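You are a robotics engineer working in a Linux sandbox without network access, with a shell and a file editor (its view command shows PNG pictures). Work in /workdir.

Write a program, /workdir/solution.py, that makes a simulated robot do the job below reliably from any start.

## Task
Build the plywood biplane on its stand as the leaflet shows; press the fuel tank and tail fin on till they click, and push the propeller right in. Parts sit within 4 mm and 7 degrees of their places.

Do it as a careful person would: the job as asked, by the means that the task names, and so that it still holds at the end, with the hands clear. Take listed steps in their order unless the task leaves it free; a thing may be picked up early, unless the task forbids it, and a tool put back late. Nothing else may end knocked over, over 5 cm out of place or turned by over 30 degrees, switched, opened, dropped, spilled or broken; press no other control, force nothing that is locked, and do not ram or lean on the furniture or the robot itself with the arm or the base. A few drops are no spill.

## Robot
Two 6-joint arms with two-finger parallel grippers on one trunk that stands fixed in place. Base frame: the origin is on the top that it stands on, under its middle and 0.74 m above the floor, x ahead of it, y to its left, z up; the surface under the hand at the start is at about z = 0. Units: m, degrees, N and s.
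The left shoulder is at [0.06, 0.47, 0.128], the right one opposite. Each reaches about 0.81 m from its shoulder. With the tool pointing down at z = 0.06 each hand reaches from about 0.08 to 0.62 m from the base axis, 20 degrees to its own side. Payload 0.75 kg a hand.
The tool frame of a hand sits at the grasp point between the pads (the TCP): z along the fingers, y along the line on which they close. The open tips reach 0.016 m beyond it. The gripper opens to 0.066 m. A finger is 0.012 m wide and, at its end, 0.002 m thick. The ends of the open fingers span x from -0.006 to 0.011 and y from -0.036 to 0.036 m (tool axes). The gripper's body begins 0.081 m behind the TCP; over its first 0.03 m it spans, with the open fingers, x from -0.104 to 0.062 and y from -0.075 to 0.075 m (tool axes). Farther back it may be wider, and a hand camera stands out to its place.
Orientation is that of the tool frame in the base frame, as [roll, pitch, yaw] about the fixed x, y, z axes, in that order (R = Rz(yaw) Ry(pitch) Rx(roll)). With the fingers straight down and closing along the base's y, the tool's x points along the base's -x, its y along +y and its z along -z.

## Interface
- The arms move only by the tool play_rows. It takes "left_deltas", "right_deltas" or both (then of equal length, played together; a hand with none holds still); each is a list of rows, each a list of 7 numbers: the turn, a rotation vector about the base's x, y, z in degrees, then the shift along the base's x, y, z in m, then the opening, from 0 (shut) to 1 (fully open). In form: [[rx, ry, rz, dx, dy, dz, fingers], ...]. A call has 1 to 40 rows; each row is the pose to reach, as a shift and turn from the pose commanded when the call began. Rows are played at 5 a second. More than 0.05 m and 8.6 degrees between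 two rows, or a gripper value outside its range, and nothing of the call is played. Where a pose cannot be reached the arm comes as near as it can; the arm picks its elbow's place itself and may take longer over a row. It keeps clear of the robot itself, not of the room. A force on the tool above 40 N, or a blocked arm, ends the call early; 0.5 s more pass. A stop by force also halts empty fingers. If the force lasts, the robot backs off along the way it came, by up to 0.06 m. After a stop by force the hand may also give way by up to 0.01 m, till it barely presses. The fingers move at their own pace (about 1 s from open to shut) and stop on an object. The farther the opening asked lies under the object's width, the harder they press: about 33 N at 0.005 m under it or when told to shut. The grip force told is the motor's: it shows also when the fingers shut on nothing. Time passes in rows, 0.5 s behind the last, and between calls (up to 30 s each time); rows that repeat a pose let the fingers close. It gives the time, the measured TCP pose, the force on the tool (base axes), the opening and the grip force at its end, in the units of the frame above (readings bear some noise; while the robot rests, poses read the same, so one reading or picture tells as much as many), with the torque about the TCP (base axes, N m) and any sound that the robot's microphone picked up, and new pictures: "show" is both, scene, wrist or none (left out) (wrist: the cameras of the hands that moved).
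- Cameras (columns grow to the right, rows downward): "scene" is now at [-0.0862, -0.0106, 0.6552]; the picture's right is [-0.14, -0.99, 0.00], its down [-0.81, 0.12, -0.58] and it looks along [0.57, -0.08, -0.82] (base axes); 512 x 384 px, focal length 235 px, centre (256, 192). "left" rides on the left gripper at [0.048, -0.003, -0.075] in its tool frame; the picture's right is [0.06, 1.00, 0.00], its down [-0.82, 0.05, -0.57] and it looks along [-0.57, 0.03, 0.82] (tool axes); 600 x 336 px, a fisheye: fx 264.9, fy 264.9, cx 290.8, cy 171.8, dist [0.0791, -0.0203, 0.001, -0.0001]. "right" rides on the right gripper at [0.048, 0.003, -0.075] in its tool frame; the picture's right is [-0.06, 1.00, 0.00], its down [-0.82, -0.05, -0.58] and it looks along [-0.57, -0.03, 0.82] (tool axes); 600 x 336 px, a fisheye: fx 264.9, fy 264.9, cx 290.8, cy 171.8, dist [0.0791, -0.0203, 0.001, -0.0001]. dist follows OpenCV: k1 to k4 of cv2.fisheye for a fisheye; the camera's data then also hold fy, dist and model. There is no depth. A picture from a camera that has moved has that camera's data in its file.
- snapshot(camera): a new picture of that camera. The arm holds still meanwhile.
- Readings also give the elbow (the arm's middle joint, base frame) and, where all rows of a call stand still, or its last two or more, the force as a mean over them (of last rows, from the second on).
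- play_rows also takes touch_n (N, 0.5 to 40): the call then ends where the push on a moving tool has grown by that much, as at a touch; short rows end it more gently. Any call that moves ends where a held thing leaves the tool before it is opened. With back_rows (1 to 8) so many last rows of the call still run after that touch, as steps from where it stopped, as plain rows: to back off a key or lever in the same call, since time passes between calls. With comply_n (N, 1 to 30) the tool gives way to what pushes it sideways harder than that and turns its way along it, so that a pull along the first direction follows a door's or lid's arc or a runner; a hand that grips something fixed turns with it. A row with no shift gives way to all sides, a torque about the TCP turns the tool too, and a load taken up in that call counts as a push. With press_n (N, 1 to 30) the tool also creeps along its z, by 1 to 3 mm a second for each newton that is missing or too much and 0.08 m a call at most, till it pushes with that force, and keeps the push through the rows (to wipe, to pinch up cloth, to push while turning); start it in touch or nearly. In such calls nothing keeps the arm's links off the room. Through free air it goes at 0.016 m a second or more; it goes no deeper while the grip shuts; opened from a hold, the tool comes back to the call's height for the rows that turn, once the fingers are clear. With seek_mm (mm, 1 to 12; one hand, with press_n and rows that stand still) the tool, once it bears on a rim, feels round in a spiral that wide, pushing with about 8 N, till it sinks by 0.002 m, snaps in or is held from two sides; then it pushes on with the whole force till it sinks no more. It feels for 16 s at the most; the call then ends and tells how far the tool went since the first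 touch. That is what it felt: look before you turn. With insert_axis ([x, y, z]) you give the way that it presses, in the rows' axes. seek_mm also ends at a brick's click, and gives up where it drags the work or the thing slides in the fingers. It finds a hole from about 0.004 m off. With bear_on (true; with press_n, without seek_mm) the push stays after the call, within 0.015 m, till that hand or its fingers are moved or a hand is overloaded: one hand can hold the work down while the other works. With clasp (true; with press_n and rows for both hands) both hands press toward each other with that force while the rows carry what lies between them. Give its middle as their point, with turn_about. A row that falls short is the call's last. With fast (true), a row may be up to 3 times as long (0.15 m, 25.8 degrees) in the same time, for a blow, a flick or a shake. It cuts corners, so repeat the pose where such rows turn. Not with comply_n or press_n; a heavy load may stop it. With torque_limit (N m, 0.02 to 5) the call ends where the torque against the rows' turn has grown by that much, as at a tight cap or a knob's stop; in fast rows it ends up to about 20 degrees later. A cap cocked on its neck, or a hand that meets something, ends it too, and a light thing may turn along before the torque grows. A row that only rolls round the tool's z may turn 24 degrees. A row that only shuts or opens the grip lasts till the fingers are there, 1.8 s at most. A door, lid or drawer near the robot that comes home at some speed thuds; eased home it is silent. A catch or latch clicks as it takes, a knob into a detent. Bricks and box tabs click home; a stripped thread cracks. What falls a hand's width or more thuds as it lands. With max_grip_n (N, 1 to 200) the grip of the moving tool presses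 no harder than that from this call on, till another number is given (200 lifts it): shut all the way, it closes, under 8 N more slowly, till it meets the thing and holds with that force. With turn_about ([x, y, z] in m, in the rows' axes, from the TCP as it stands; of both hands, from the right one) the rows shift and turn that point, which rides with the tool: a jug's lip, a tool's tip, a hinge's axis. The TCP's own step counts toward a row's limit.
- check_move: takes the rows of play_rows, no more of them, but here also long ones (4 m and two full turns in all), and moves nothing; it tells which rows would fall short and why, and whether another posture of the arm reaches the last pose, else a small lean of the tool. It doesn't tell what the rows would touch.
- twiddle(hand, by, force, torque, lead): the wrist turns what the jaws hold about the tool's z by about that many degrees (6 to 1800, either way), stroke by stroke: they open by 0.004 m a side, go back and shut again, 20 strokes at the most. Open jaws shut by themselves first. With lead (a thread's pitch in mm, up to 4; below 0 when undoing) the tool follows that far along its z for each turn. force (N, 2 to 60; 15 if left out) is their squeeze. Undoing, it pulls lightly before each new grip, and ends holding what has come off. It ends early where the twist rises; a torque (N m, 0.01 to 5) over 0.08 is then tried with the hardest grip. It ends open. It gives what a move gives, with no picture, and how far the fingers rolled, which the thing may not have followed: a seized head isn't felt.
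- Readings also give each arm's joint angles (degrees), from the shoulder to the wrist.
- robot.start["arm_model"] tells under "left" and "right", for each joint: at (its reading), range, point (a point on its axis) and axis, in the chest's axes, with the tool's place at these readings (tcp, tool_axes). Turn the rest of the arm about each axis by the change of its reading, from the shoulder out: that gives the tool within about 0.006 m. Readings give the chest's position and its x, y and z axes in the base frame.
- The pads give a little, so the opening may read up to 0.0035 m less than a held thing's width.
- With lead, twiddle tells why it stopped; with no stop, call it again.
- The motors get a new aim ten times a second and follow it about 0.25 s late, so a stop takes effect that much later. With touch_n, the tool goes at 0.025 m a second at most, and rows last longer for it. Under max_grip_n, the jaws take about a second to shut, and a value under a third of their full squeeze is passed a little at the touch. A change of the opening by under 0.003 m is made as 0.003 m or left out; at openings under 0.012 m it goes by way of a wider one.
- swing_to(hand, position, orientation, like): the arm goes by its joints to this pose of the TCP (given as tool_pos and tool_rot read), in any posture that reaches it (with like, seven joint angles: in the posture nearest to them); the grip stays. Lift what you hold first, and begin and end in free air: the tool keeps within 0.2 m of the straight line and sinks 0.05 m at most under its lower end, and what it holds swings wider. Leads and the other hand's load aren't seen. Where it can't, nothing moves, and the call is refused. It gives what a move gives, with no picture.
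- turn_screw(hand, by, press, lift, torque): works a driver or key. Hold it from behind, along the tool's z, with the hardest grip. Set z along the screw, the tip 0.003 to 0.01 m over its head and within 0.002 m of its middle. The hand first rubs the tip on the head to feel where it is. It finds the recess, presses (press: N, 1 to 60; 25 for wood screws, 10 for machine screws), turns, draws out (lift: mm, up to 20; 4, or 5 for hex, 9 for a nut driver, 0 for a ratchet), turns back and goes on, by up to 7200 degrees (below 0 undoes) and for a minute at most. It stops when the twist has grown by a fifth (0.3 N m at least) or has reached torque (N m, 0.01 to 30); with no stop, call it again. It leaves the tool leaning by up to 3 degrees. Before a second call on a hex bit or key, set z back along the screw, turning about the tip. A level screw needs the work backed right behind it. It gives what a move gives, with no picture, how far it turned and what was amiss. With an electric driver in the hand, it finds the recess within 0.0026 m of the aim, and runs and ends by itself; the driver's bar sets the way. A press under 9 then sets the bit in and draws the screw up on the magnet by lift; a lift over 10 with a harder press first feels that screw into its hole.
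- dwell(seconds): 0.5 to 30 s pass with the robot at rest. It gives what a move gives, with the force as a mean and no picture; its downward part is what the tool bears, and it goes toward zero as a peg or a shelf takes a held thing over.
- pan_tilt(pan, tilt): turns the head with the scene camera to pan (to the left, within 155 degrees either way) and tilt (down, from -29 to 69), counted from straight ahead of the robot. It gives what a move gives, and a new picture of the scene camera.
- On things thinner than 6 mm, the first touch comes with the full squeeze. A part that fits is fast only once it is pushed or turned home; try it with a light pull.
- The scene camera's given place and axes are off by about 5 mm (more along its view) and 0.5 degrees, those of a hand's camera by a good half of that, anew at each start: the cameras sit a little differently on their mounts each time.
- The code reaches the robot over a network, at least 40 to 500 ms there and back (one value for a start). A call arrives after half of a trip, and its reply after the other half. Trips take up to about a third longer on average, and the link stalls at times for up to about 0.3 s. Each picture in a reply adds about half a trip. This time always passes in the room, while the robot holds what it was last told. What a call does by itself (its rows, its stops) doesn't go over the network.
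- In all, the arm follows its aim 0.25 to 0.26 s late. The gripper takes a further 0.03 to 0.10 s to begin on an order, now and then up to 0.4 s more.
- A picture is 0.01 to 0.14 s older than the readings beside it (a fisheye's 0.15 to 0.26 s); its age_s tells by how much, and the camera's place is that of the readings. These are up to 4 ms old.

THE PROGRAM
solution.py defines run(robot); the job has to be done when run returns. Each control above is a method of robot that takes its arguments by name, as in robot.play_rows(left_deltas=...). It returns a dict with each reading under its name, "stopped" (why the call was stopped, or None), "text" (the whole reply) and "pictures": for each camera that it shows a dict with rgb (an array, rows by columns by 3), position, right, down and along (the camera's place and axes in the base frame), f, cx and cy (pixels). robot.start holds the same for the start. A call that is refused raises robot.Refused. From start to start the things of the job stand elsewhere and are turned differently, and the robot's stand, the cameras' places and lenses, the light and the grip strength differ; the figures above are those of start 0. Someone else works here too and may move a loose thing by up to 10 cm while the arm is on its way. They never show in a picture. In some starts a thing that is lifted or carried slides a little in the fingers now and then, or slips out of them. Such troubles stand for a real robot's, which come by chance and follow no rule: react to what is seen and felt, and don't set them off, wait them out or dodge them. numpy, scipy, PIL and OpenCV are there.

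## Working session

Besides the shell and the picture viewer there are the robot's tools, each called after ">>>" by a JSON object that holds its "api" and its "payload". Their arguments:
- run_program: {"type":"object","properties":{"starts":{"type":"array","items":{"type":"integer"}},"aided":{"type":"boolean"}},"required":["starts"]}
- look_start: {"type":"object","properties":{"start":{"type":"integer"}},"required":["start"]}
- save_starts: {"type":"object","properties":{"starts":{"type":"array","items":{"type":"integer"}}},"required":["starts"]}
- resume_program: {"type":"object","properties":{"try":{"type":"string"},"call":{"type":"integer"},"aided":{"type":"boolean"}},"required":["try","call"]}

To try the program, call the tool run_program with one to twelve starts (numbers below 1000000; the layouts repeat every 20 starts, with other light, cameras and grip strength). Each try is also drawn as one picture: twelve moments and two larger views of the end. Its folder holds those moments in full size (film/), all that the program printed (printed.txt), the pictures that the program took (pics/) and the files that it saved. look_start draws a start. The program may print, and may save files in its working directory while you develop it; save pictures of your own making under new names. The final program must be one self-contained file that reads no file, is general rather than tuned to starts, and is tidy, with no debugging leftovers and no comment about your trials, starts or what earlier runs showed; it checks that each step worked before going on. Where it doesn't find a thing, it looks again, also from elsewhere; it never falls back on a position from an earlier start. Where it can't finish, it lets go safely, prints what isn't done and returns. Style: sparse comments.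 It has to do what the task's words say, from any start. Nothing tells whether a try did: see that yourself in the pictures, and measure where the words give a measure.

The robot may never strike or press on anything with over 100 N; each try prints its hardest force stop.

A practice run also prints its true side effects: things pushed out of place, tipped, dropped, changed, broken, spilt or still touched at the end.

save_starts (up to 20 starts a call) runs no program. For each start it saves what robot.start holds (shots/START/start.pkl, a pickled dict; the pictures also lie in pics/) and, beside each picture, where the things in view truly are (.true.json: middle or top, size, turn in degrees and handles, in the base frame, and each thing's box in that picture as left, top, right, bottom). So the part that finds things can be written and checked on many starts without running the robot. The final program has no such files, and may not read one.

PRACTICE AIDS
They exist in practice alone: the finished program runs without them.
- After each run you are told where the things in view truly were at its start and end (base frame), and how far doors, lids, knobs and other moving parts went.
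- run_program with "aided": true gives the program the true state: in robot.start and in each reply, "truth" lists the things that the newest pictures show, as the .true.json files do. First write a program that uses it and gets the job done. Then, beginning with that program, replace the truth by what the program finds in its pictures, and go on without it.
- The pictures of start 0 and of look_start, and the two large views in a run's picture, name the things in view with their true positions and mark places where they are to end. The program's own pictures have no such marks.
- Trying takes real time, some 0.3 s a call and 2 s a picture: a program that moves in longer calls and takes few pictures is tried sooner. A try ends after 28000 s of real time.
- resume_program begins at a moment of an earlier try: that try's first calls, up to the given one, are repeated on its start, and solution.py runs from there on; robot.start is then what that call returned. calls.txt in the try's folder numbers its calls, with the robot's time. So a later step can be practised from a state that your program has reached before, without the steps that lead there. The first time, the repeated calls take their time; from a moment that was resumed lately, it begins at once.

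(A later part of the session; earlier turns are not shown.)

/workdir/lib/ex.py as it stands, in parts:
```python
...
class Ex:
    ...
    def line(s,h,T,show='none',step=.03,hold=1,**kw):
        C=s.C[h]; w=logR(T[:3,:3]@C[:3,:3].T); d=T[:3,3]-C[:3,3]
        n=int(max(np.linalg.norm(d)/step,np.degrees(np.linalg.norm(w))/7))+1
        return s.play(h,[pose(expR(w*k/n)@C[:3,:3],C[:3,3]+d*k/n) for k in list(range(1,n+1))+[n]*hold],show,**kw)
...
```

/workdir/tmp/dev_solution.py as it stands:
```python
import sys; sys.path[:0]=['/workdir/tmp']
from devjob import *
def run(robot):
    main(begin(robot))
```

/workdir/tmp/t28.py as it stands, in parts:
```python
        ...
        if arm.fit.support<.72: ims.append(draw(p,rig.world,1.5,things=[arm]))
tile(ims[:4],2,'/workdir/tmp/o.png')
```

```bash
cd /workdir; ls runs/033_start83 runs/033_start83/film; ls runs/033_start83/pics | wc -l; head -5 runs/033_start83/calls.txt | cut -c1-300; cat runs/033_start83/printed.txt; cat tmp/ev.sh
```

```text
runs/033_start83:
calls.txt
film
film.png
pics
printed.txt
solution.py

runs/033_start83/film:
00_0s.png
01_39s.png
02_90s.png
03_136s.png
04_200s.png
05_291s.png
06_457s.png
07_598s.png
08_750s.png
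09_886s.png
10_1098s.png
11_1242s.png
362
1 2.7 s swing_to
2 3.0 s snapshot
3 5.3 s play_rows
4 5.6 s snapshot
5 7.8 s play_rows
the strut is not where it should be
no free way for the right arm
The biplane is built.
# events only: ev.sh RUNPREFIX [from] [to]
for r in $(ls -d /workdir/runs/$1 2>/dev/null || ls -d /workdir/runs/$1*); do echo "== $r"; awk -v a=${2:-0} -v b=${3:-99999} '($1+0>=a && $1+0<=b)' $r/log.txt | grep -E 'DONE|TROUBLE| > |!!' | sed -E 's/ +/ /g; s/\[ /[/g; s/ \]/]/g; s/^([0-9]+) 0 /\1 /; s/ clicks 0//' | awk '{k=$0; sub(/^[0-9]+ [0-9]* ?/,"",k); if(c[k]++<2) print}' | cut -c1-${W:-150}; done
```

View /workdir/runs/033_start83/film.png

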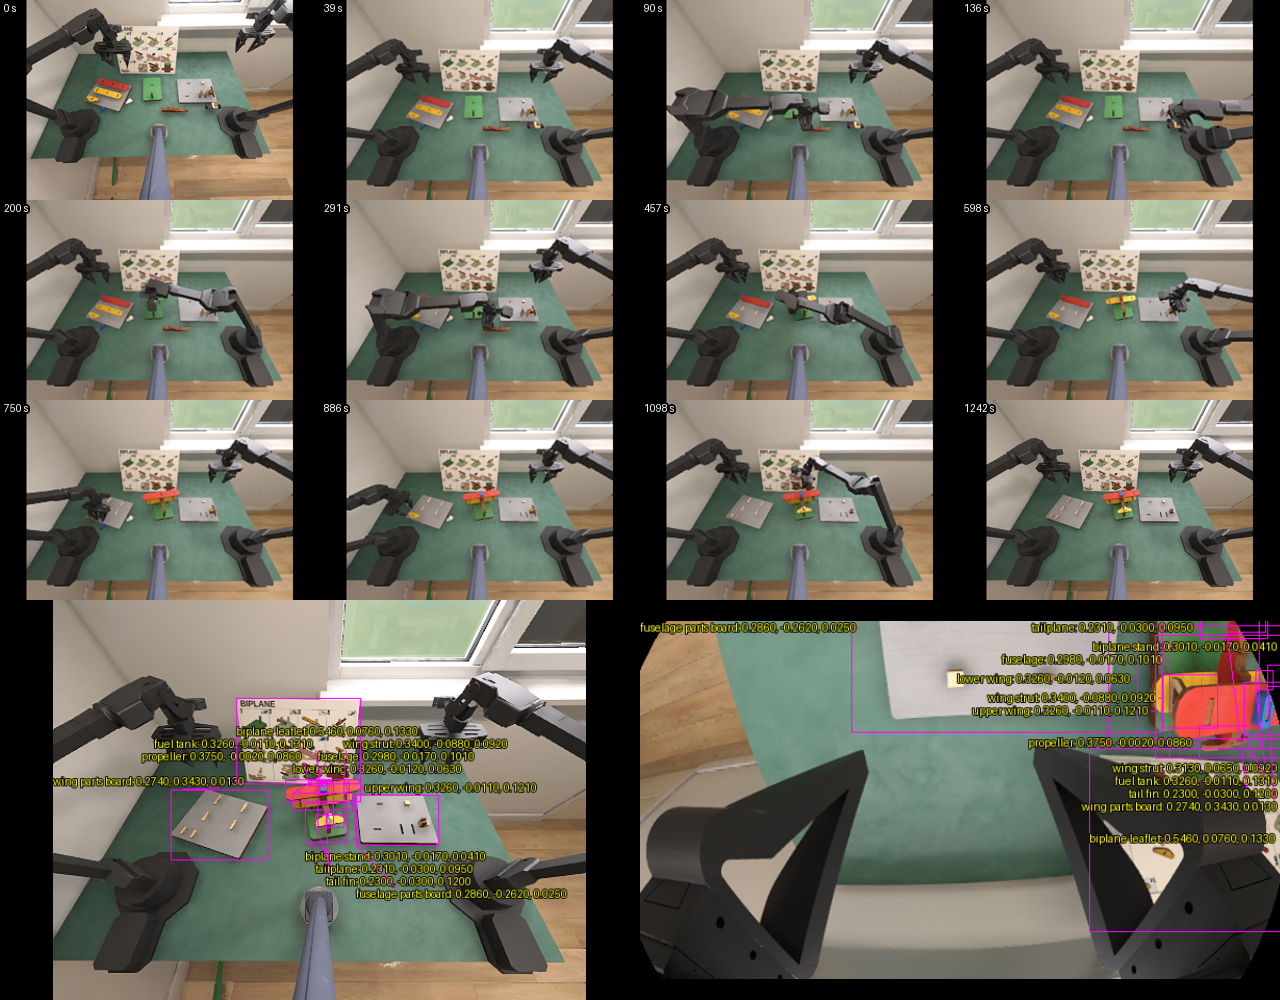

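```bash
cd /workdir; python3 - <<'E'
import cv2,glob,numpy as np
rows=[]
for r in ('033_start83','033_start99'):
    fs=sorted(glob.glob('runs/%s/film/*.png'%r)); ims=[]
    for f in fs:
        im=cv2.imread(f); h,w=im.shape[:2]; c=im[int(h*.33):int(h*.70),int(w*.33):int(w*.67)]; c=cv2.resize(c,(240,196)); cv2.putText(c,f.split('/')[-1][:-4],(3,14),0,.5,(0,255,255),1); cv2.line(c,(120,0),(120,196),(255,0,255),1); ims.append(c)
    rows+= [np.hstack(ims[:6]),np.hstack(ims[6:12])]
cv2.imwrite('tmp/o.png',np.vstack(rows))
E
ls runs/033_start83/pics | head -12
```

```text
000_left.json
000_left.png
000_right.json
000_right.png
000_scene.json
000_scene.png
002_left.json
002_left.png
005_left.json
005_left.png
007_left.json
007_left.png
```

View /workdir/tmp/o.png

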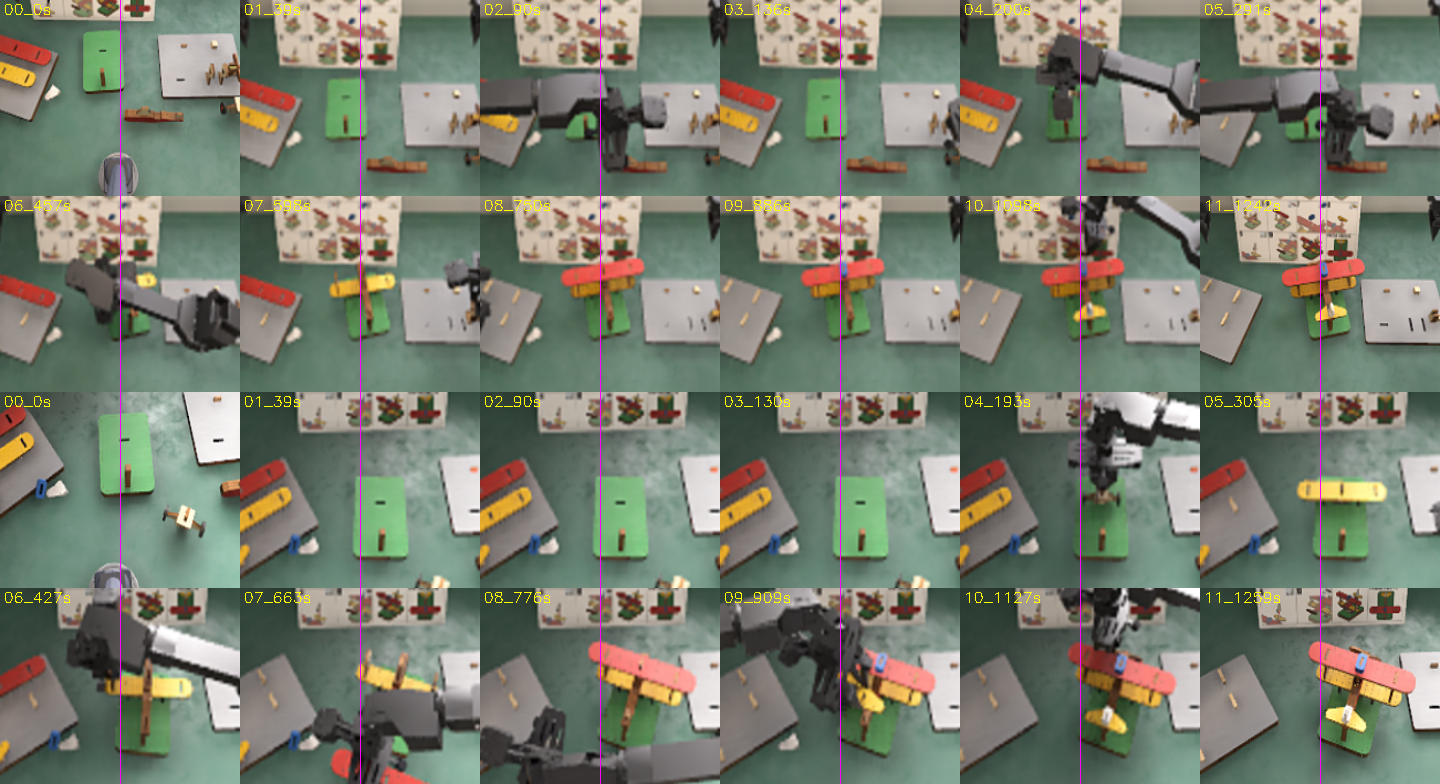

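```bash
cd /workdir; cat > tmp/pm.py <<'E'
# pm.py RUN t0 t1 [step]: montage of the pictures taken between two robot times
import sys,glob,cv2,numpy as np,os
r='/workdir/runs/'+sys.argv[1]; t0,t1=map(float,sys.argv[2:4]); st=int(sys.argv[4]) if len(sys.argv)>4 else 1
T={int(l.split()[0]):float(l.split()[1]) for l in open(r+'/calls.txt')}
fs=[(int(os.path.basename(f).split('_')[0]),f) for f in glob.glob(r+'/pics/*.png')]
fs=[(n,f) for n,f in sorted(fs) if t0<=T.get(n,0)<=t1][::st]; ims=[]
for n,f in fs[:36]:
    c=cv2.resize(cv2.imread(f),(300,168),interpolation=cv2.INTER_AREA); cv2.putText(c,'%d %s %.0fs'%(n,f.split('_')[-1][0],T.get(n,0)),(3,14),0,.5,(0,255,255),1); ims.append(c)
while len(ims)%6: ims.append(ims[0]*0)
cv2.imwrite('/workdir/tmp/o.png',np.vstack([np.hstack(ims[k:k+6]) for k in range(0,len(ims),6)])); print(len(fs))
E
python3 tmp/pm.py 033_start99 395 600
```

```text
34
```

View /workdir/tmp/o.png

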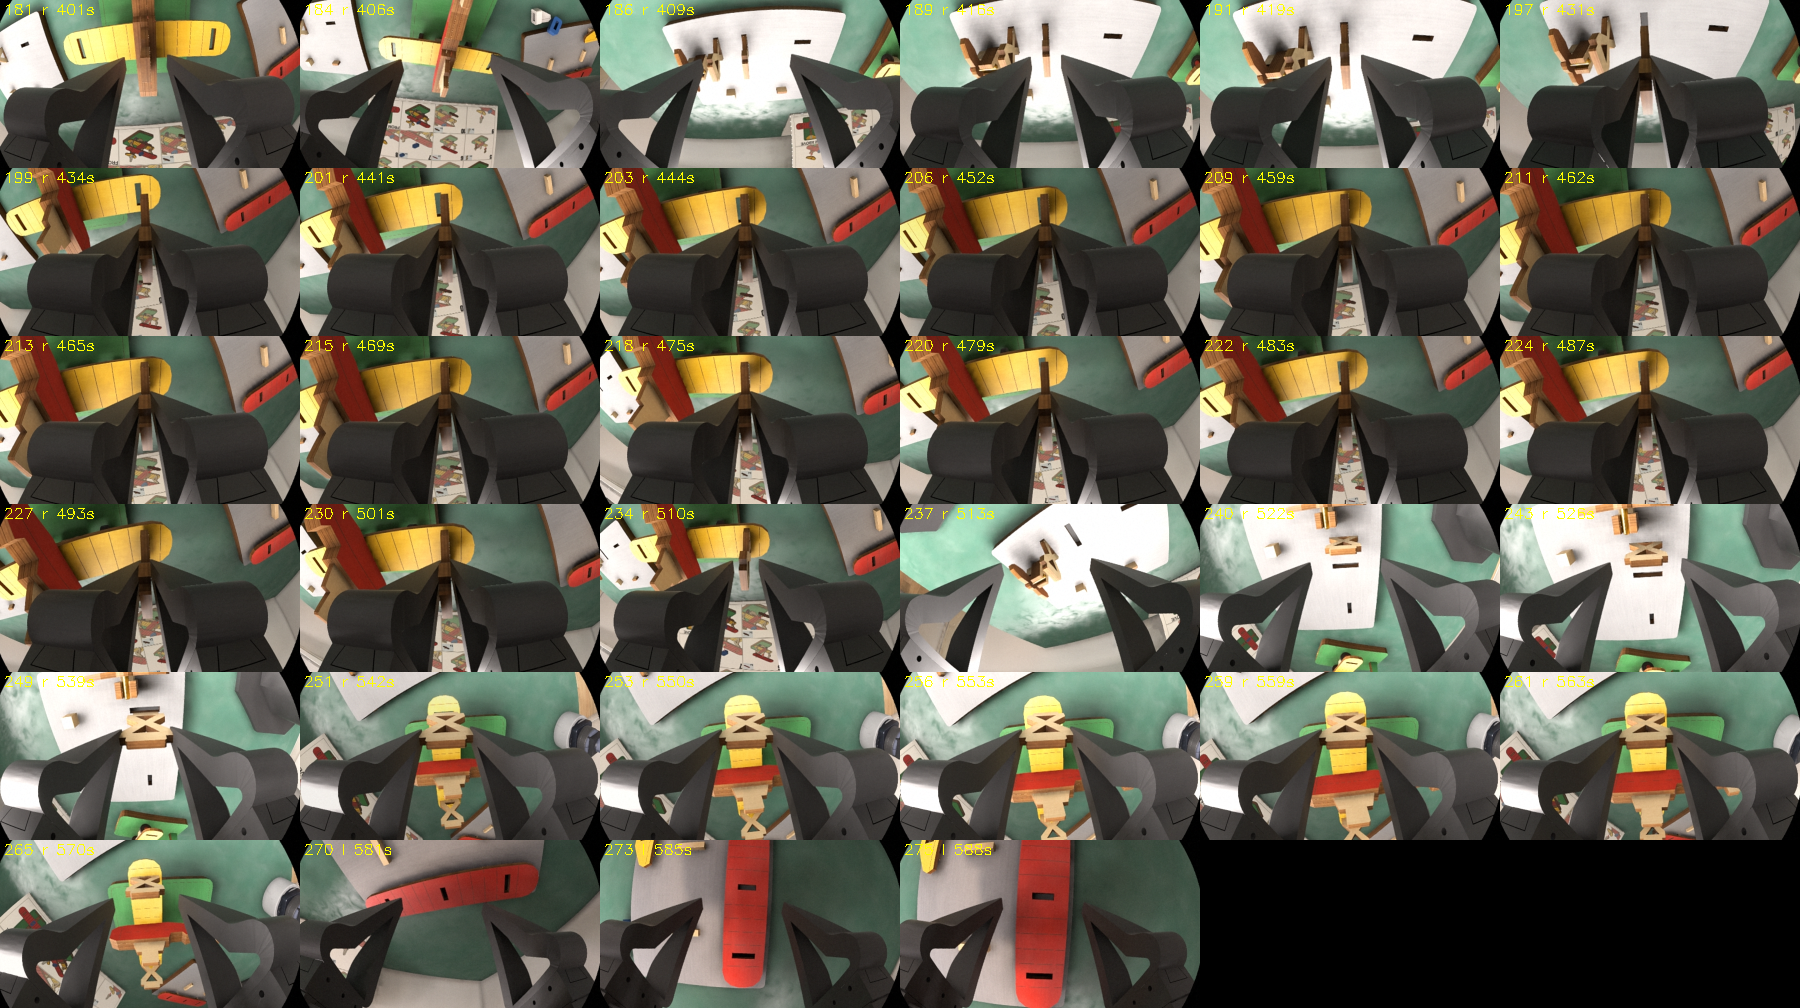

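```bash
cd /workdir; python3 tmp/pm.py 033_start83 340 560
```

```text
28
```

View /workdir/tmp/o.png

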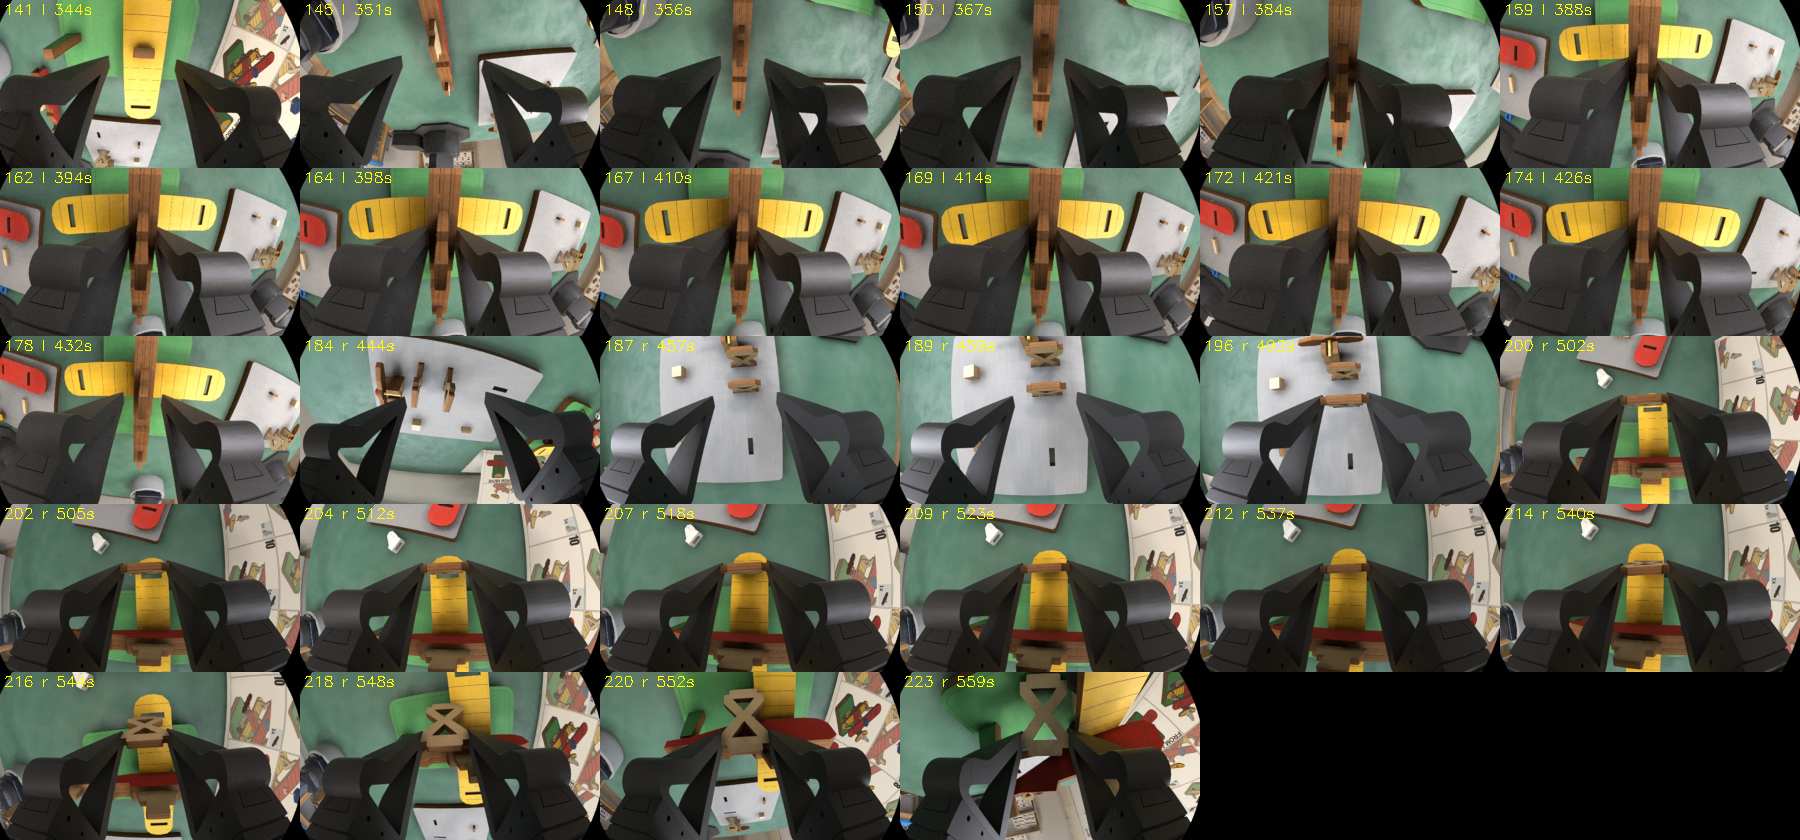

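```bash
cd /workdir; cp tmp/dev_solution.py solution.py; python3 tmp/pm.py 033_start83 532 640; sed -n '208,232p' runs/033_start83/calls.txt | tr '\n' ';'
```

```text
17
208 519.5 s play_rows;209 522.6 s play_rows;210 527.5 s play_rows;211 527.8 s snapshot;212 536.6 s play_rows;213 537.0 s snapshot;214 539.8 s play_rows;215 540.1 s snapshot;216 543.8 s play_rows;217 544.1 s snapshot;218 547.6 s play_rows;219 551.6 s play_rows;220 551.9 s snapshot;221 555.8 s play_rows;222 556.1 s snapshot;223 558.7 s play_rows;224 560.3 s play_rows;225 563.4 s play_rows;226 563.9 s snapshot;227 567.8 s play_rows;228 571.3 s play_rows;229 573.5 s play_rows;230 573.9 s snapshot;231 576.2 s play_rows;232 580.1 s play_rows;
```

View /workdir/tmp/o.png

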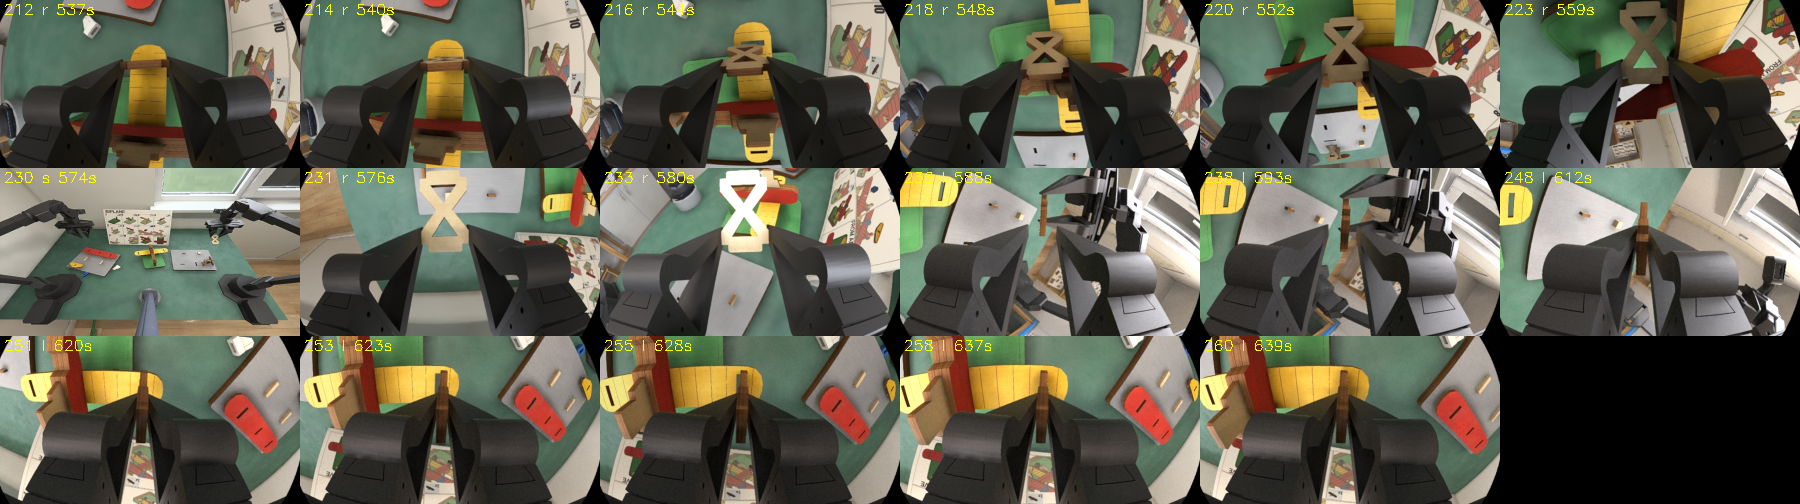

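>>> {"api": "run_program", "payload": {"starts": [83,99,80,86,94,81,102,104,105,107,109,112]}}

```text
start 83: the program ran to its end; ended at 1175 s after 485 calls; force stops 0; side effects: none; picture: runs/034_start83/film.png
truly, at the start (base frame, m): biplane stand middle [0.305, 0.044, 0.041], turned 93.0 degrees; undercarriage middle [0.153, -0.343, 0.036], turned 90.0 degrees; lower wing middle [0.27, 0.344, 0.028], turned -108.0 degrees; fuselage middle [0.14, -0.102, 0.035], turned 177.0 degrees; wing strut middle [0.24, -0.277, 0.036], turned -91.0 degrees; wing strut middle [0.24, -0.315, 0.036], turned -91.0 degrees; upper wing middle [0.339, 0.322, 0.028], turned -108.0 degrees; tailplane middle [0.224, 0.435, 0.028], turned -108.0 degrees; propeller middle [0.256, -0.351, 0.043], turned -1.0 degrees; fuel tank middle [0.157, 0.367, 0.007], turned 52.0 degrees; tail fin middle [0.21, 0.198, 0.006], turned 143.0 degrees; wing parts board middle [0.274, 0.343, 0.013], turned -108.0 degrees; biplane leaflet middle [0.546, 0.076, 0.133], turned -92.0 degrees; fuselage parts board middle [0.287, -0.261, 0.025], turned -91.0 degrees
truly, at the end (base frame, m): biplane stand middle [0.303, 0.041, 0.041], turned 91.0 degrees; undercarriage middle [0.329, 0.041, 0.043], turned -89.0 degrees; lower wing middle [0.329, 0.041, 0.063], turned -89.0 degrees; fuselage middle [0.3, 0.04, 0.101], turned 92.0 degrees; wing strut middle [0.328, 0.119, 0.092], turned 91.0 degrees; wing strut middle [0.33, -0.037, 0.092], turned -89.0 degrees; upper wing middle [0.329, 0.041, 0.121], turned -89.0 degrees; tailplane middle [0.232, 0.038, 0.095], turned 92.0 degrees; propeller middle [0.379, 0.043, 0.086], turned 92.0 degrees; fuel tank middle [0.329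, 0.041, 0.131], turned -88.0 degrees; tail fin middle [0.23, 0.038, 0.12], turned 92.0 degrees; wing parts board middle [0.274, 0.343, 0.013], turned -108.0 degrees; fuselage parts board middle [0.286, -0.262, 0.025], turned -91.0 degrees; biplane leaflet middle [0.546, 0.076, 0.133], turned -92.0 degrees
done 10

start 99: the program ran to its end; ended at 1267 s after 555 calls; force stops 0; side effects: none; picture: runs/034_start99/film.png
truly, at the start (base frame, m): biplane stand middle [0.278, -0.049, 0.041], turned 89.0 degrees; undercarriage middle [0.116, -0.16, 0.036], turned 63.0 degrees; lower wing middle [0.27, 0.259, 0.028], turned -58.0 degrees; fuselage middle [0.177, -0.342, 0.035], turned -178.0 degrees; wing strut middle [0.29, -0.36, 0.036], turned -88.0 degrees; wing strut middle [0.291, -0.398, 0.036], turned -88.0 degrees; upper wing middle [0.332, 0.298, 0.028], turned -58.0 degrees; tailplane middle [0.172, 0.282, 0.028], turned -58.0 degrees; propeller middle [0.308, -0.434, 0.043], turned 2.0 degrees; fuel tank middle [0.214, 0.152, 0.016], turned 87.0 degrees; tail fin middle [0.208, 0.118, 0.006], turned 121.0 degrees; wing parts board middle [0.274, 0.261, 0.013], turned -58.0 degrees; fuselage parts board middle [0.336, -0.343, 0.025], turned -88.0 degrees; biplane leaflet middle [0.616, -0.034, 0.133], turned -88.0 degrees
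truly, at the end (base frame, m): biplane stand middle [0.277, -0.05, 0.041], turned 88.0 degrees; undercarriage middle [0.303, -0.051, 0.043], turned -92.0 degrees; lower wing middle [0.303, -0.051, 0.063], turned 89.0 degrees; fuselage middle [0.275, -0.05, 0.101], turned 88.0 degrees; wing strut middle [0.305, 0.027, 0.092], turned -91.0 degrees; wing strut middle [0.301, -0.129, 0.092], turned -91.0 degrees; upper wing middle [0.303, -0.051, 0.121], turned -92.0 degrees; tailplane middle [0.206, -0.048, 0.095], turned 89.0 degrees; propeller middle [0.353, -0.052, 0.086], turned 89.0 degrees; fuel tank middle [0.303, -0.051, 0.131], turned 89.0 degrees; tail fin middle [0.205, -0.048, 0.12], turned 88.0 degrees; fuselage parts board middle [0.335, -0.343, 0.025], turned -89.0 degrees; wing parts board middle [0.274, 0.261, 0.013], turned -58.0 degrees; biplane leaflet middle [0.616, -0.034, 0.133], turned -88.0 degrees
done 10

start 80: the program ran to its end; ended at 1037 s after 432 calls; force stops 0; side effects: none; picture: runs/034_start80/film.png
truly, at the start (base frame, m): biplane stand middle [0.252, -0.013, 0.041], turned 118.0 degrees; undercarriage middle [0.281, -0.161, 0.036], turned 176.0 degrees; lower wing middle [0.276, 0.263, 0.028], turned -91.0 degrees; fuselage middle [0.289, -0.547, 0.035], turned -94.0 degrees; wing strut middle [0.246, -0.377, 0.036], turned -93.0 degrees; wing strut middle [0.244, -0.415, 0.036], turned -93.0 degrees; upper wing middle [0.349, 0.262, 0.028], turned -91.0 degrees; tailplane middle [0.206, 0.336, 0.028], turned -91.0 degrees; propeller middle [0.258, -0.452, 0.043], turned -3.0 degrees; fuel tank middle [0.135, 0.202, 0.007], turned 89.0 degrees; tail fin middle [0.203, 0.177, 0.038], turned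 -1.0 degrees; wing parts board middle [0.281, 0.263, 0.013], turned -91.0 degrees; biplane leaflet middle [0.534, -0.045, 0.133], turned -93.0 degrees; fuselage parts board middle [0.293, -0.363, 0.025], turned -93.0 degrees
truly, at the end (base frame, m): biplane stand middle [0.254, -0.018, 0.041], turned 115.0 degrees; undercarriage middle [0.278, -0.007, 0.043], turned 115.0 degrees; lower wing middle [0.277, -0.007, 0.063], turned -66.0 degrees; fuselage middle [0.252, -0.019, 0.101], turned 115.0 degrees; wing strut middle [0.245, 0.064, 0.092], turned -66.0 degrees; wing strut middle [0.31, -0.078, 0.092], turned -65.0 degrees; upper wing middle [0.277, -0.007, 0.121], turned -65.0 degrees; tailplane middle [0.189, -0.048, 0.095], turned 115.0 degrees; propeller middle [0.322, 0.014, 0.086], turned 115.0 degrees; fuel tank middle [0.277, -0.007, 0.131], turned -65.0 degrees; tail fin middle [0.188, -0.049, 0.12], turned 115.0 degrees; fuselage parts board middle [0.293, -0.363, 0.025], turned -93.0 degrees; wing parts board middle [0.281, 0.263, 0.013], turned -91.0 degrees; biplane leaflet middle [0.534, -0.045, 0.133], turned -93.0 degrees
done 10

start 86: the program ran to its end; ended at 994 s after 468 calls; force stops 0; side effects: none; picture: runs/034_start86/film.png
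truly, at the start (base frame, m): biplane stand middle [0.301, 0.059, 0.041], turned -69.0 degrees; undercarriage middle [0.055, -0.098, 0.036], turned 94.0 degrees; lower wing middle [0.332, 0.325, 0.028], turned -94.0 degrees; fuselage middle [0.372, -0.19, 0.051], turned -165.0 degrees; wing strut middle [0.286, -0.247, 0.036], turned -75.0 degrees; wing strut middle [0.296, -0.283, 0.036], turned -75.0 degrees; upper wing middle [0.405, 0.321, 0.028], turned -94.0 degrees; tailplane middle [0.266, 0.402, 0.028], turned -94.0 degrees; propeller middle [0.321, -0.314, 0.043], turned 15.0 degrees; fuel tank middle [0.189, 0.376, 0.007], turned 151.0 degrees; tail fin middle [0.196, 0.222, 0.009], turned -153.0 degrees; wing parts board middle [0.337, 0.325, 0.013], turned -94.0 degrees; fuselage parts board middle [0.326, -0.219, 0.025], turned -75.0 degrees; biplane leaflet middle [0.598, 0.066, 0.133], turned -95.0 degrees
truly, at the end (base frame, m): biplane stand middle [0.299, 0.057, 0.041], turned -69.0 degrees; undercarriage middle [0.275, 0.047, 0.043], turned -69.0 degrees; lower wing middle [0.275, 0.047, 0.063], turned -69.0 degrees; fuselage middle [0.301, 0.058, 0.101], turned -68.0 degrees; wing strut middle [0.302, -0.026, 0.092], turned -69.0 degrees; wing strut middle [0.247, 0.12, 0.092], turned 111.0 degrees; upper wing middle [0.275, 0.047, 0.121], turned -69.0 degrees; tailplane middle [0.365, 0.083, 0.095], turned -69.0 degrees; propeller middle [0.229, 0.029, 0.086], turned -67.0 degrees; fuel tank middle [0.275, 0.047, 0.131], turned 111.0 degrees; tail fin middle [0.366, 0.084, 0.12], turned -68.0 degrees; wing parts board middle [0.337, 0.325, 0.013], turned -94.0 degrees; fuselage parts board middle [0.325, -0.22, 0.025], turned -75.0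 degrees; biplane leaflet middle [0.598, 0.066, 0.133], turned -95.0 degrees
done 10

start 94: the program ran to its end; ended at 1341 s after 543 calls; force stops 0; side effects: none; picture: runs/034_start94/film.png
truly, at the start (base frame, m): biplane stand middle [0.344, 0.059, 0.041], turned 41.0 degrees; undercarriage middle [0.303, -0.154, 0.04], turned -91.0 degrees; lower wing middle [0.339, 0.333, 0.028], turned -82.0 degrees; fuselage middle [0.402, -0.206, 0.051], turned 179.0 degrees; wing strut middle [0.304, -0.236, 0.036], turned -91.0 degrees; wing strut middle [0.303, -0.274, 0.036], turned -91.0 degrees; upper wing middle [0.411, 0.343, 0.028], turned -82.0 degrees; tailplane middle [0.258, 0.394, 0.028], turned -82.0 degrees; propeller middle [0.319, -0.311, 0.043], turned -1.0 degrees; fuel tank middle [0.178, 0.278, 0.007], turned 64.0 degrees; tail fin middle [0.175, 0.191, 0.006], turned 135.0 degrees; wing parts board middle [0.343, 0.333, 0.013], turned -82.0 degrees; fuselage parts board middle [0.35, -0.221, 0.025], turned -91.0 degrees; biplane leaflet middle [0.596, 0.09, 0.133], turned -83.0 degrees
truly, at the end (base frame, m): biplane stand middle [0.343, 0.056, 0.041], turned 40.0 degrees; undercarriage middle [0.36, 0.037, 0.043], turned -139.0 degrees; lower wing middle [0.36, 0.037, 0.063], turned -140.0 degrees; fuselage middle [0.342, 0.059, 0.101], turned 40.0 degrees; wing strut middle [0.42, 0.087, 0.092], turned 40.0 degrees; wing strut middle [0.301, -0.014, 0.092], turned -140.0 degrees; upper wing middle [0.36, 0.037, 0.121], turned -140.0 degrees; tailplane middle [0.298, 0.111, 0.095], turned 40.0 degrees; propeller middle [0.392, -0.001, 0.086], turned 39.0 degrees; fuel tank middle [0.36, 0.037, 0.131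], turned 40.0 degrees; tail fin middle [0.297, 0.112, 0.12], turned 41.0 degrees; wing parts board middle [0.343, 0.333, 0.013], turned -82.0 degrees; fuselage parts board middle [0.348, -0.222, 0.025], turned -91.0 degrees; biplane leaflet middle [0.596, 0.09, 0.133], turned -83.0 degrees
done 9

start 81: the program ran to its end; ended at 1003 s after 460 calls; force stops 0; side effects: none; picture: runs/034_start81/film.png
truly, at the start (base frame, m): biplane stand middle [0.328, 0.07, 0.041], turned -101.0 degrees; undercarriage middle [0.294, -0.165, 0.04], turned -83.0 degrees; lower wing middle [0.33, 0.356, 0.028], turned -94.0 degrees; fuselage middle [0.167, -0.164, 0.035], turned -166.0 degrees; wing strut middle [0.307, -0.246, 0.036], turned -83.0 degrees; wing strut middle [0.312, -0.284, 0.036], turned -83.0 degrees; upper wing middle [0.403, 0.35, 0.028], turned -94.0 degrees; tailplane middle [0.265, 0.433, 0.028], turned -94.0 degrees; propeller middle [0.332, -0.318, 0.043], turned 7.0 degrees; fuel tank middle [0.194, 0.308, 0.007], turned 14.0 degrees; tail fin middle [0.17, 0.223, 0.006], turned -116.0 degrees; wing parts board middle [0.335, 0.355, 0.013], turned -94.0 degrees; fuselage parts board middle [0.35, -0.224, 0.025], turned -83.0 degrees; biplane leaflet middle [0.602, 0.047, 0.133], turned -93.0 degrees
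truly, at the end (base frame, m): biplane stand middle [0.325, 0.065, 0.041], turned -100.0 degrees; undercarriage middle [0.299, 0.07, 0.043], turned -100.0 degrees; lower wing middle [0.299, 0.07, 0.063], turned -100.0 degrees; fuselage middle [0.327, 0.065, 0.101], turned -101.0 degrees; wing strut middle [0.286, -0.007, 0.092], turned -100.0 degrees; wing strut middle [0.312, 0.147, 0.092], turned -100.0 degrees; upper wing middle [0.299, 0.07, 0.121], turned -100.0 degrees; tailplane middle [0.394, 0.052, 0.095], turned -100.0 degrees; propeller middle [0.25, 0.079, 0.086], turned -100.0 degrees; fuel tank middle [0.299, 0.07, 0.131], turned 79.0 degrees; tail fin middle [0.396, 0.052, 0.12], turned -101.0 degrees; wing parts board middle [0.335, 0.355, 0.013], turned -94.0 degrees; fuselage parts board middle [0.35, -0.225, 0.025], turned -83.0 degrees; biplane leaflet middle [0.602, 0.047, 0.133], turned -93.0 degrees
done 10

start 102: the program ran to its end; ended at 1243 s after 590 calls; force stops 0; side effects: none; picture: runs/034_start102/film.png
truly, at the start (base frame, m): biplane stand middle [0.299, 0.051, 0.041], turned 159.0 degrees; undercarriage middle [0.118, -0.034, 0.036], turned -122.0 degrees; lower wing middle [0.281, 0.391, 0.028], turned -93.0 degrees; fuselage middle [0.322, -0.239, 0.051], turned -178.0 degrees; wing strut middle [0.225, -0.273, 0.036], turned -88.0 degrees; wing strut middle [0.226, -0.311, 0.036], turned -88.0 degrees; upper wing middle [0.354, 0.388, 0.028], turned -93.0 degrees; tailplane middle [0.213, 0.467, 0.028], turned -93.0 degrees; propeller middle [0.243, -0.347, 0.043], turned 2.0 degrees; fuel tank middle [0.168, 0.298, 0.015], turned -94.0 degrees; tail fin middle [0.166, 0.157, 0.006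], turned 32.0 degrees; fuselage parts board middle [0.27, -0.255, 0.025], turned -88.0 degrees; biplane leaflet middle [0.524, 0.098, 0.133], turned -93.0 degrees; wing parts board middle [0.286, 0.391, 0.013], turned -93.0 degrees
truly, at the end (base frame, m): biplane stand middle [0.298, 0.051, 0.041], turned 159.0 degrees; undercarriage middle [0.307, 0.075, 0.043], turned 159.0 degrees; lower wing middle [0.307, 0.075, 0.063], turned -22.0 degrees; fuselage middle [0.296, 0.049, 0.101], turned 159.0 degrees; wing strut middle [0.234, 0.104, 0.092], turned -22.0 degrees; wing strut middle [0.379, 0.047, 0.092], turned -22.0 degrees; upper wing middle [0.307, 0.075, 0.121], turned -22.0 degrees; tailplane middle [0.272, -0.015, 0.095], turned 159.0 degrees; propeller middle [0.324, 0.122, 0.086], turned 159.0 degrees; fuel tank middle [0.307, 0.075, 0.131], turned -21.0 degrees; tail fin middle [0.271, -0.016, 0.12], turned 159.0 degrees; wing parts board middle [0.286, 0.391, 0.013], turned -93.0 degrees; fuselage parts board middle [0.271, -0.256, 0.025], turned -88.0 degrees; biplane leaflet middle [0.524, 0.098, 0.133], turned -93.0 degrees
done 10

start 104: the program ran to its end; ended at 931 s after 458 calls; force stops 0; side effects: none; picture: runs/034_start104/film.png
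truly, at the start (base frame, m): biplane stand middle [0.248, -0.054, 0.041], turned -91.0 degrees; undercarriage middle [0.252, -0.292, 0.04], turned -86.0 degrees; lower wing middle [0.291, 0.18, 0.028], turned -86.0 degrees; fuselage middle [0.251, -0.171, 0.035], turned -72.0 degrees; wing strut middle [0.26, -0.374, 0.036], turned -86.0 degrees; wing strut middle [0.262, -0.412, 0.036], turned -86.0 degrees; upper wing middle [0.364, 0.185, 0.028], turned -86.0 degrees; tailplane middle [0.216, 0.248, 0.028], turned -86.0 degrees; propeller middle [0.281, -0.447, 0.043], turned 4.0 degrees; fuel tank middle [0.222, 0.154, 0.023], turned 4.0 degrees; tail fin middle [0.127, 0.126, 0.006], turned -52.0 degrees; fuselage parts board middle [0.304, -0.355, 0.025], turned -86.0 degrees; wing parts board middle [0.296, 0.181, 0.013], turned -86.0 degrees; biplane leaflet middle [0.568, -0.005, 0.133], turned -89.0 degrees
truly, at the end (base frame, m): biplane stand middle [0.248, -0.055, 0.041], turned -91.0 degrees; lower wing middle [0.222, -0.055, 0.063], turned -89.0 degrees; fuselage middle [0.251, -0.055, 0.101], turned -89.0 degrees; wing strut middle [0.223, -0.133, 0.092], turned -89.0 degrees; wing strut middle [0.221, 0.023, 0.092], turned -89.0 degrees; upper wing middle [0.222, -0.055, 0.121], turned -89.0 degrees; tailplane middle [0.319, -0.054, 0.095], turned -89.0 degrees; propeller middle [0.173, -0.056, 0.086], turned -91.0 degrees; fuel tank middle [0.222, -0.055, 0.131], turned -89.0 degrees; tail fin middle [0.321, -0.054, 0.12], turned -89.0 degrees; fuselage parts board middle [0.304, -0.355, 0.025], turned -86.0 degrees; wing parts board middle [0.296, 0.181, 0.013], turned -86.0 degrees; biplane leaflet middle [0.568, -0.005, 0.133], turned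 -89.0 degrees
done 10

start 105: the program ran to its end; ended at 1125 s after 535 calls; force stops 0; side effects: none; picture: runs/034_start105/film.png
truly, at the start (base frame, m): biplane stand middle [0.318, -0.022, 0.041], turned 159.0 degrees; undercarriage middle [0.301, -0.227, 0.04], turned -95.0 degrees; lower wing middle [0.341, 0.3, 0.028], turned -91.0 degrees; fuselage middle [0.396, -0.286, 0.051], turned 175.0 degrees; wing strut middle [0.296, -0.308, 0.036], turned -95.0 degrees; wing strut middle [0.292, -0.346, 0.036], turned -95.0 degrees; upper wing middle [0.414, 0.298, 0.028], turned -91.0 degrees; tailplane middle [0.271, 0.374, 0.028], turned -91.0 degrees; propeller middle [0.305, -0.384, 0.043], turned -5.0 degrees; fuel tank middle [0.274, 0.211, 0.023], turned -106.0 degrees; tail fin middle [0.362, 0.132, 0.006], turned -140.0 degrees; fuselage parts board middle [0.343, -0.297, 0.025], turned -95.0 degrees; biplane leaflet middle [0.585, 0.051, 0.133], turned -86.0 degrees; wing parts board middle [0.346, 0.3, 0.013], turned -91.0 degrees
truly, at the end (base frame, m): biplane stand middle [0.316, -0.026, 0.041], turned 160.0 degrees; undercarriage middle [0.325, -0.001, 0.043], turned -20.0 degrees; lower wing middle [0.325, -0.001, 0.063], turned -18.0 degrees; fuselage middle [0.315, -0.028, 0.101], turned 161.0 degrees; wing strut middle [0.251, 0.023, 0.092], turned -18.0 degrees; wing strut middle [0.399, -0.026, 0.092], turned -18.0 degrees; upper wing middle [0.325, -0.002, 0.121], turned -18.0 degrees; tailplane middle [0.293, -0.093, 0.095], turned 161.0 degrees; propeller middle [0.341, 0.046, 0.086], turned -18.0 degrees; fuel tank middle [0.325, -0.001, 0.131], turned -19.0 degrees; tail fin middle [0.292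, -0.094, 0.12], turned 161.0 degrees; fuselage parts board middle [0.341, -0.297, 0.025], turned -95.0 degrees; wing parts board middle [0.346, 0.3, 0.013], turned -91.0 degrees; biplane leaflet middle [0.585, 0.051, 0.133], turned -86.0 degrees
done 10

start 107: the program ran to its end; ended at 854 s after 420 calls; force stops 0; side effects: none; picture: runs/034_start107/film.png
truly, at the start (base frame, m): biplane stand middle [0.286, 0.019, 0.041], turned -26.0 degrees; undercarriage middle [0.305, -0.179, 0.04], turned -93.0 degrees; lower wing middle [0.333, 0.362, 0.028], turned -85.0 degrees; fuselage middle [0.402, -0.235, 0.051], turned 177.0 degrees; wing strut middle [0.302, -0.261, 0.036], turned -93.0 degrees; wing strut middle [0.3, -0.299, 0.036], turned -93.0 degrees; upper wing middle [0.406, 0.369, 0.028], turned -85.0 degrees; tailplane middle [0.256, 0.427, 0.028], turned -85.0 degrees; propeller middle [0.314, -0.336, 0.043], turned -3.0 degrees; fuel tank middle [0.191, 0.33, 0.007], turned 92.0 degrees; tail fin middle [0.155, 0.189, 0.006], turned 44.0 degrees; fuselage parts board middle [0.349, -0.248, 0.025], turned -93.0 degrees; wing parts board middle [0.338, 0.362, 0.013], turned -85.0 degrees; biplane leaflet middle [0.596, 0.088, 0.133], turned -92.0 degrees
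truly, at the end (base frame, m): biplane stand middle [0.285, 0.017, 0.041], turned -26.0 degrees; undercarriage middle [0.274, -0.007, 0.043], turned -26.0 degrees; lower wing middle [0.274, -0.007, 0.063], turned -25.0 degrees; fuselage middle [0.286, 0.019, 0.101], turned -25.0 degrees; wing strut middle [0.344, -0.04, 0.092], turned -25.0 degrees; wing strut middle [0.203, 0.026, 0.092], turned -25.0 degrees; upper wing middle [0.274, -0.007, 0.121], turned -25.0 degrees; tailplane middle [0.314, 0.082, 0.095], turned -25.0 degrees; propeller middle [0.253, -0.052, 0.086], turned -24.0 degrees; fuel tank middle [0.274, -0.007, 0.131], turned -25.0 degrees; tail fin middle [0.315, 0.083, 0.12], turned -26.0 degrees; wing parts board middle [0.338, 0.362, 0.013], turned -85.0 degrees; fuselage parts board middle [0.347, -0.249, 0.025], turned -93.0 degrees; biplane leaflet middle [0.596, 0.088, 0.133], turned -92.0 degrees
done 10

start 109: the program ran to its end; ended at 1110 s after 517 calls; force stops 0; side effects: none; picture: runs/034_start109/film.png
truly, at the start (base frame, m): biplane stand middle [0.295, -0.093, 0.041], turned -166.0 degrees; undercarriage middle [0.28, -0.281, 0.04], turned -93.0 degrees; lower wing middle [0.274, 0.274, 0.028], turned -66.0 degrees; fuselage middle [0.377, -0.336, 0.051], turned 177.0 degrees; wing strut middle [0.278, -0.363, 0.036], turned -93.0 degrees; wing strut middle [0.276, -0.401, 0.036], turned -93.0 degrees; upper wing middle [0.34, 0.304, 0.028], turned -66.0 degrees; tailplane middle [0.179, 0.311, 0.028], turned -66.0 degrees; propeller middle [0.291, -0.438, 0.043], turned -3.0 degrees; fuel tank middle [0.359, 0.067, 0.007], turned 67.0 degrees; tail fin middle [0.242, 0.053, 0.006],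 turned 68.0 degrees; fuselage parts board middle [0.325, -0.349, 0.025], turned -93.0 degrees; biplane leaflet middle [0.59, -0.08, 0.133], turned -86.0 degrees; wing parts board middle [0.278, 0.276, 0.013], turned -66.0 degrees
truly, at the end (base frame, m): biplane stand middle [0.295, -0.093, 0.041], turned -166.0 degrees; undercarriage middle [0.289, -0.068, 0.043], turned 13.0 degrees; lower wing middle [0.289, -0.068, 0.063], turned 14.0 degrees; fuselage middle [0.295, -0.096, 0.101], turned -167.0 degrees; wing strut middle [0.213, -0.086, 0.092], turned 14.0 degrees; wing strut middle [0.365, -0.05, 0.092], turned -166.0 degrees; upper wing middle [0.289, -0.068, 0.121], turned -167.0 degrees; tailplane middle [0.311, -0.163, 0.095], turned -167.0 degrees; propeller middle [0.277, -0.02, 0.086], turned -167.0 degrees; fuel tank middle [0.289, -0.068, 0.131], turned 13.0 degrees; tail fin middle [0.311, -0.164, 0.12], turned -166.0 degrees; fuselage parts board middle [0.324, -0.349, 0.025], turned -93.0 degrees; wing parts board middle [0.278, 0.276, 0.013], turned -66.0 degrees; biplane leaflet middle [0.59, -0.08, 0.133], turned -86.0 degrees
done 10

start 112: the program ran to its end; ended at 886 s after 417 calls; force stops 0; side effects: none; picture: runs/034_start112/film.png
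truly, at the start (base frame, m): biplane stand middle [0.292, 0.022, 0.041], turned 15.0 degrees; undercarriage middle [0.288, -0.181, 0.04], turned -87.0 degrees; lower wing middle [0.336, 0.332, 0.028], turned -92.0 degrees; fuselage middle [0.391, -0.225, 0.051], turned -177.0 degrees; wing strut middle [0.295, -0.262, 0.036], turned -87.0 degrees; wing strut middle [0.297, -0.3, 0.036], turned -87.0 degrees; upper wing middle [0.409, 0.33, 0.028], turned -92.0 degrees; tailplane middle [0.267, 0.406, 0.028], turned -92.0 degrees; propeller middle [0.315, -0.336, 0.043], turned 3.0 degrees; fuel tank middle [0.197, 0.368, 0.007], turned -17.0 degrees; tail fin middle [0.231, 0.185, 0.006], turned 16.0 degrees; fuselage parts board middle [0.34, -0.244, 0.025], turned -87.0 degrees; wing parts board middle [0.341, 0.332, 0.013], turned -92.0 degrees; biplane leaflet middle [0.591, 0.094, 0.133], turned -96.0 degrees
truly, at the end (base frame, m): biplane stand middle [0.29, 0.02, 0.041], turned 14.0 degrees; undercarriage middle [0.295, -0.005, 0.043], turned 13.0 degrees; lower wing middle [0.295, -0.005, 0.063], turned 13.0 degrees; fuselage middle [0.289, 0.022, 0.101], turned 12.0 degrees; wing strut middle [0.371, 0.012, 0.092], turned 13.0 degrees; wing strut middle [0.219, -0.023, 0.092], turned -167.0 degrees; upper wing middle [0.296, -0.006, 0.121], turned 13.0 degrees; tailplane middle [0.275, 0.089, 0.095], turned 12.0 degrees; propeller middle [0.306, -0.054, 0.086], turned 13.0 degrees; fuel tank middle [0.295, -0.006, 0.131], turned -168.0 degrees; tail fin middle [0.274, 0.091, 0.12], turned 12.0 degrees; wing parts board middle [0.341, 0.332, 0.013], turned -92.0 degrees; fuselage parts board middle [0.338, -0.245, 0.025], turned -87.0 degrees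; biplane leaflet middle [0.591, 0.094, 0.133], turned -96.0 degrees
done 10
```

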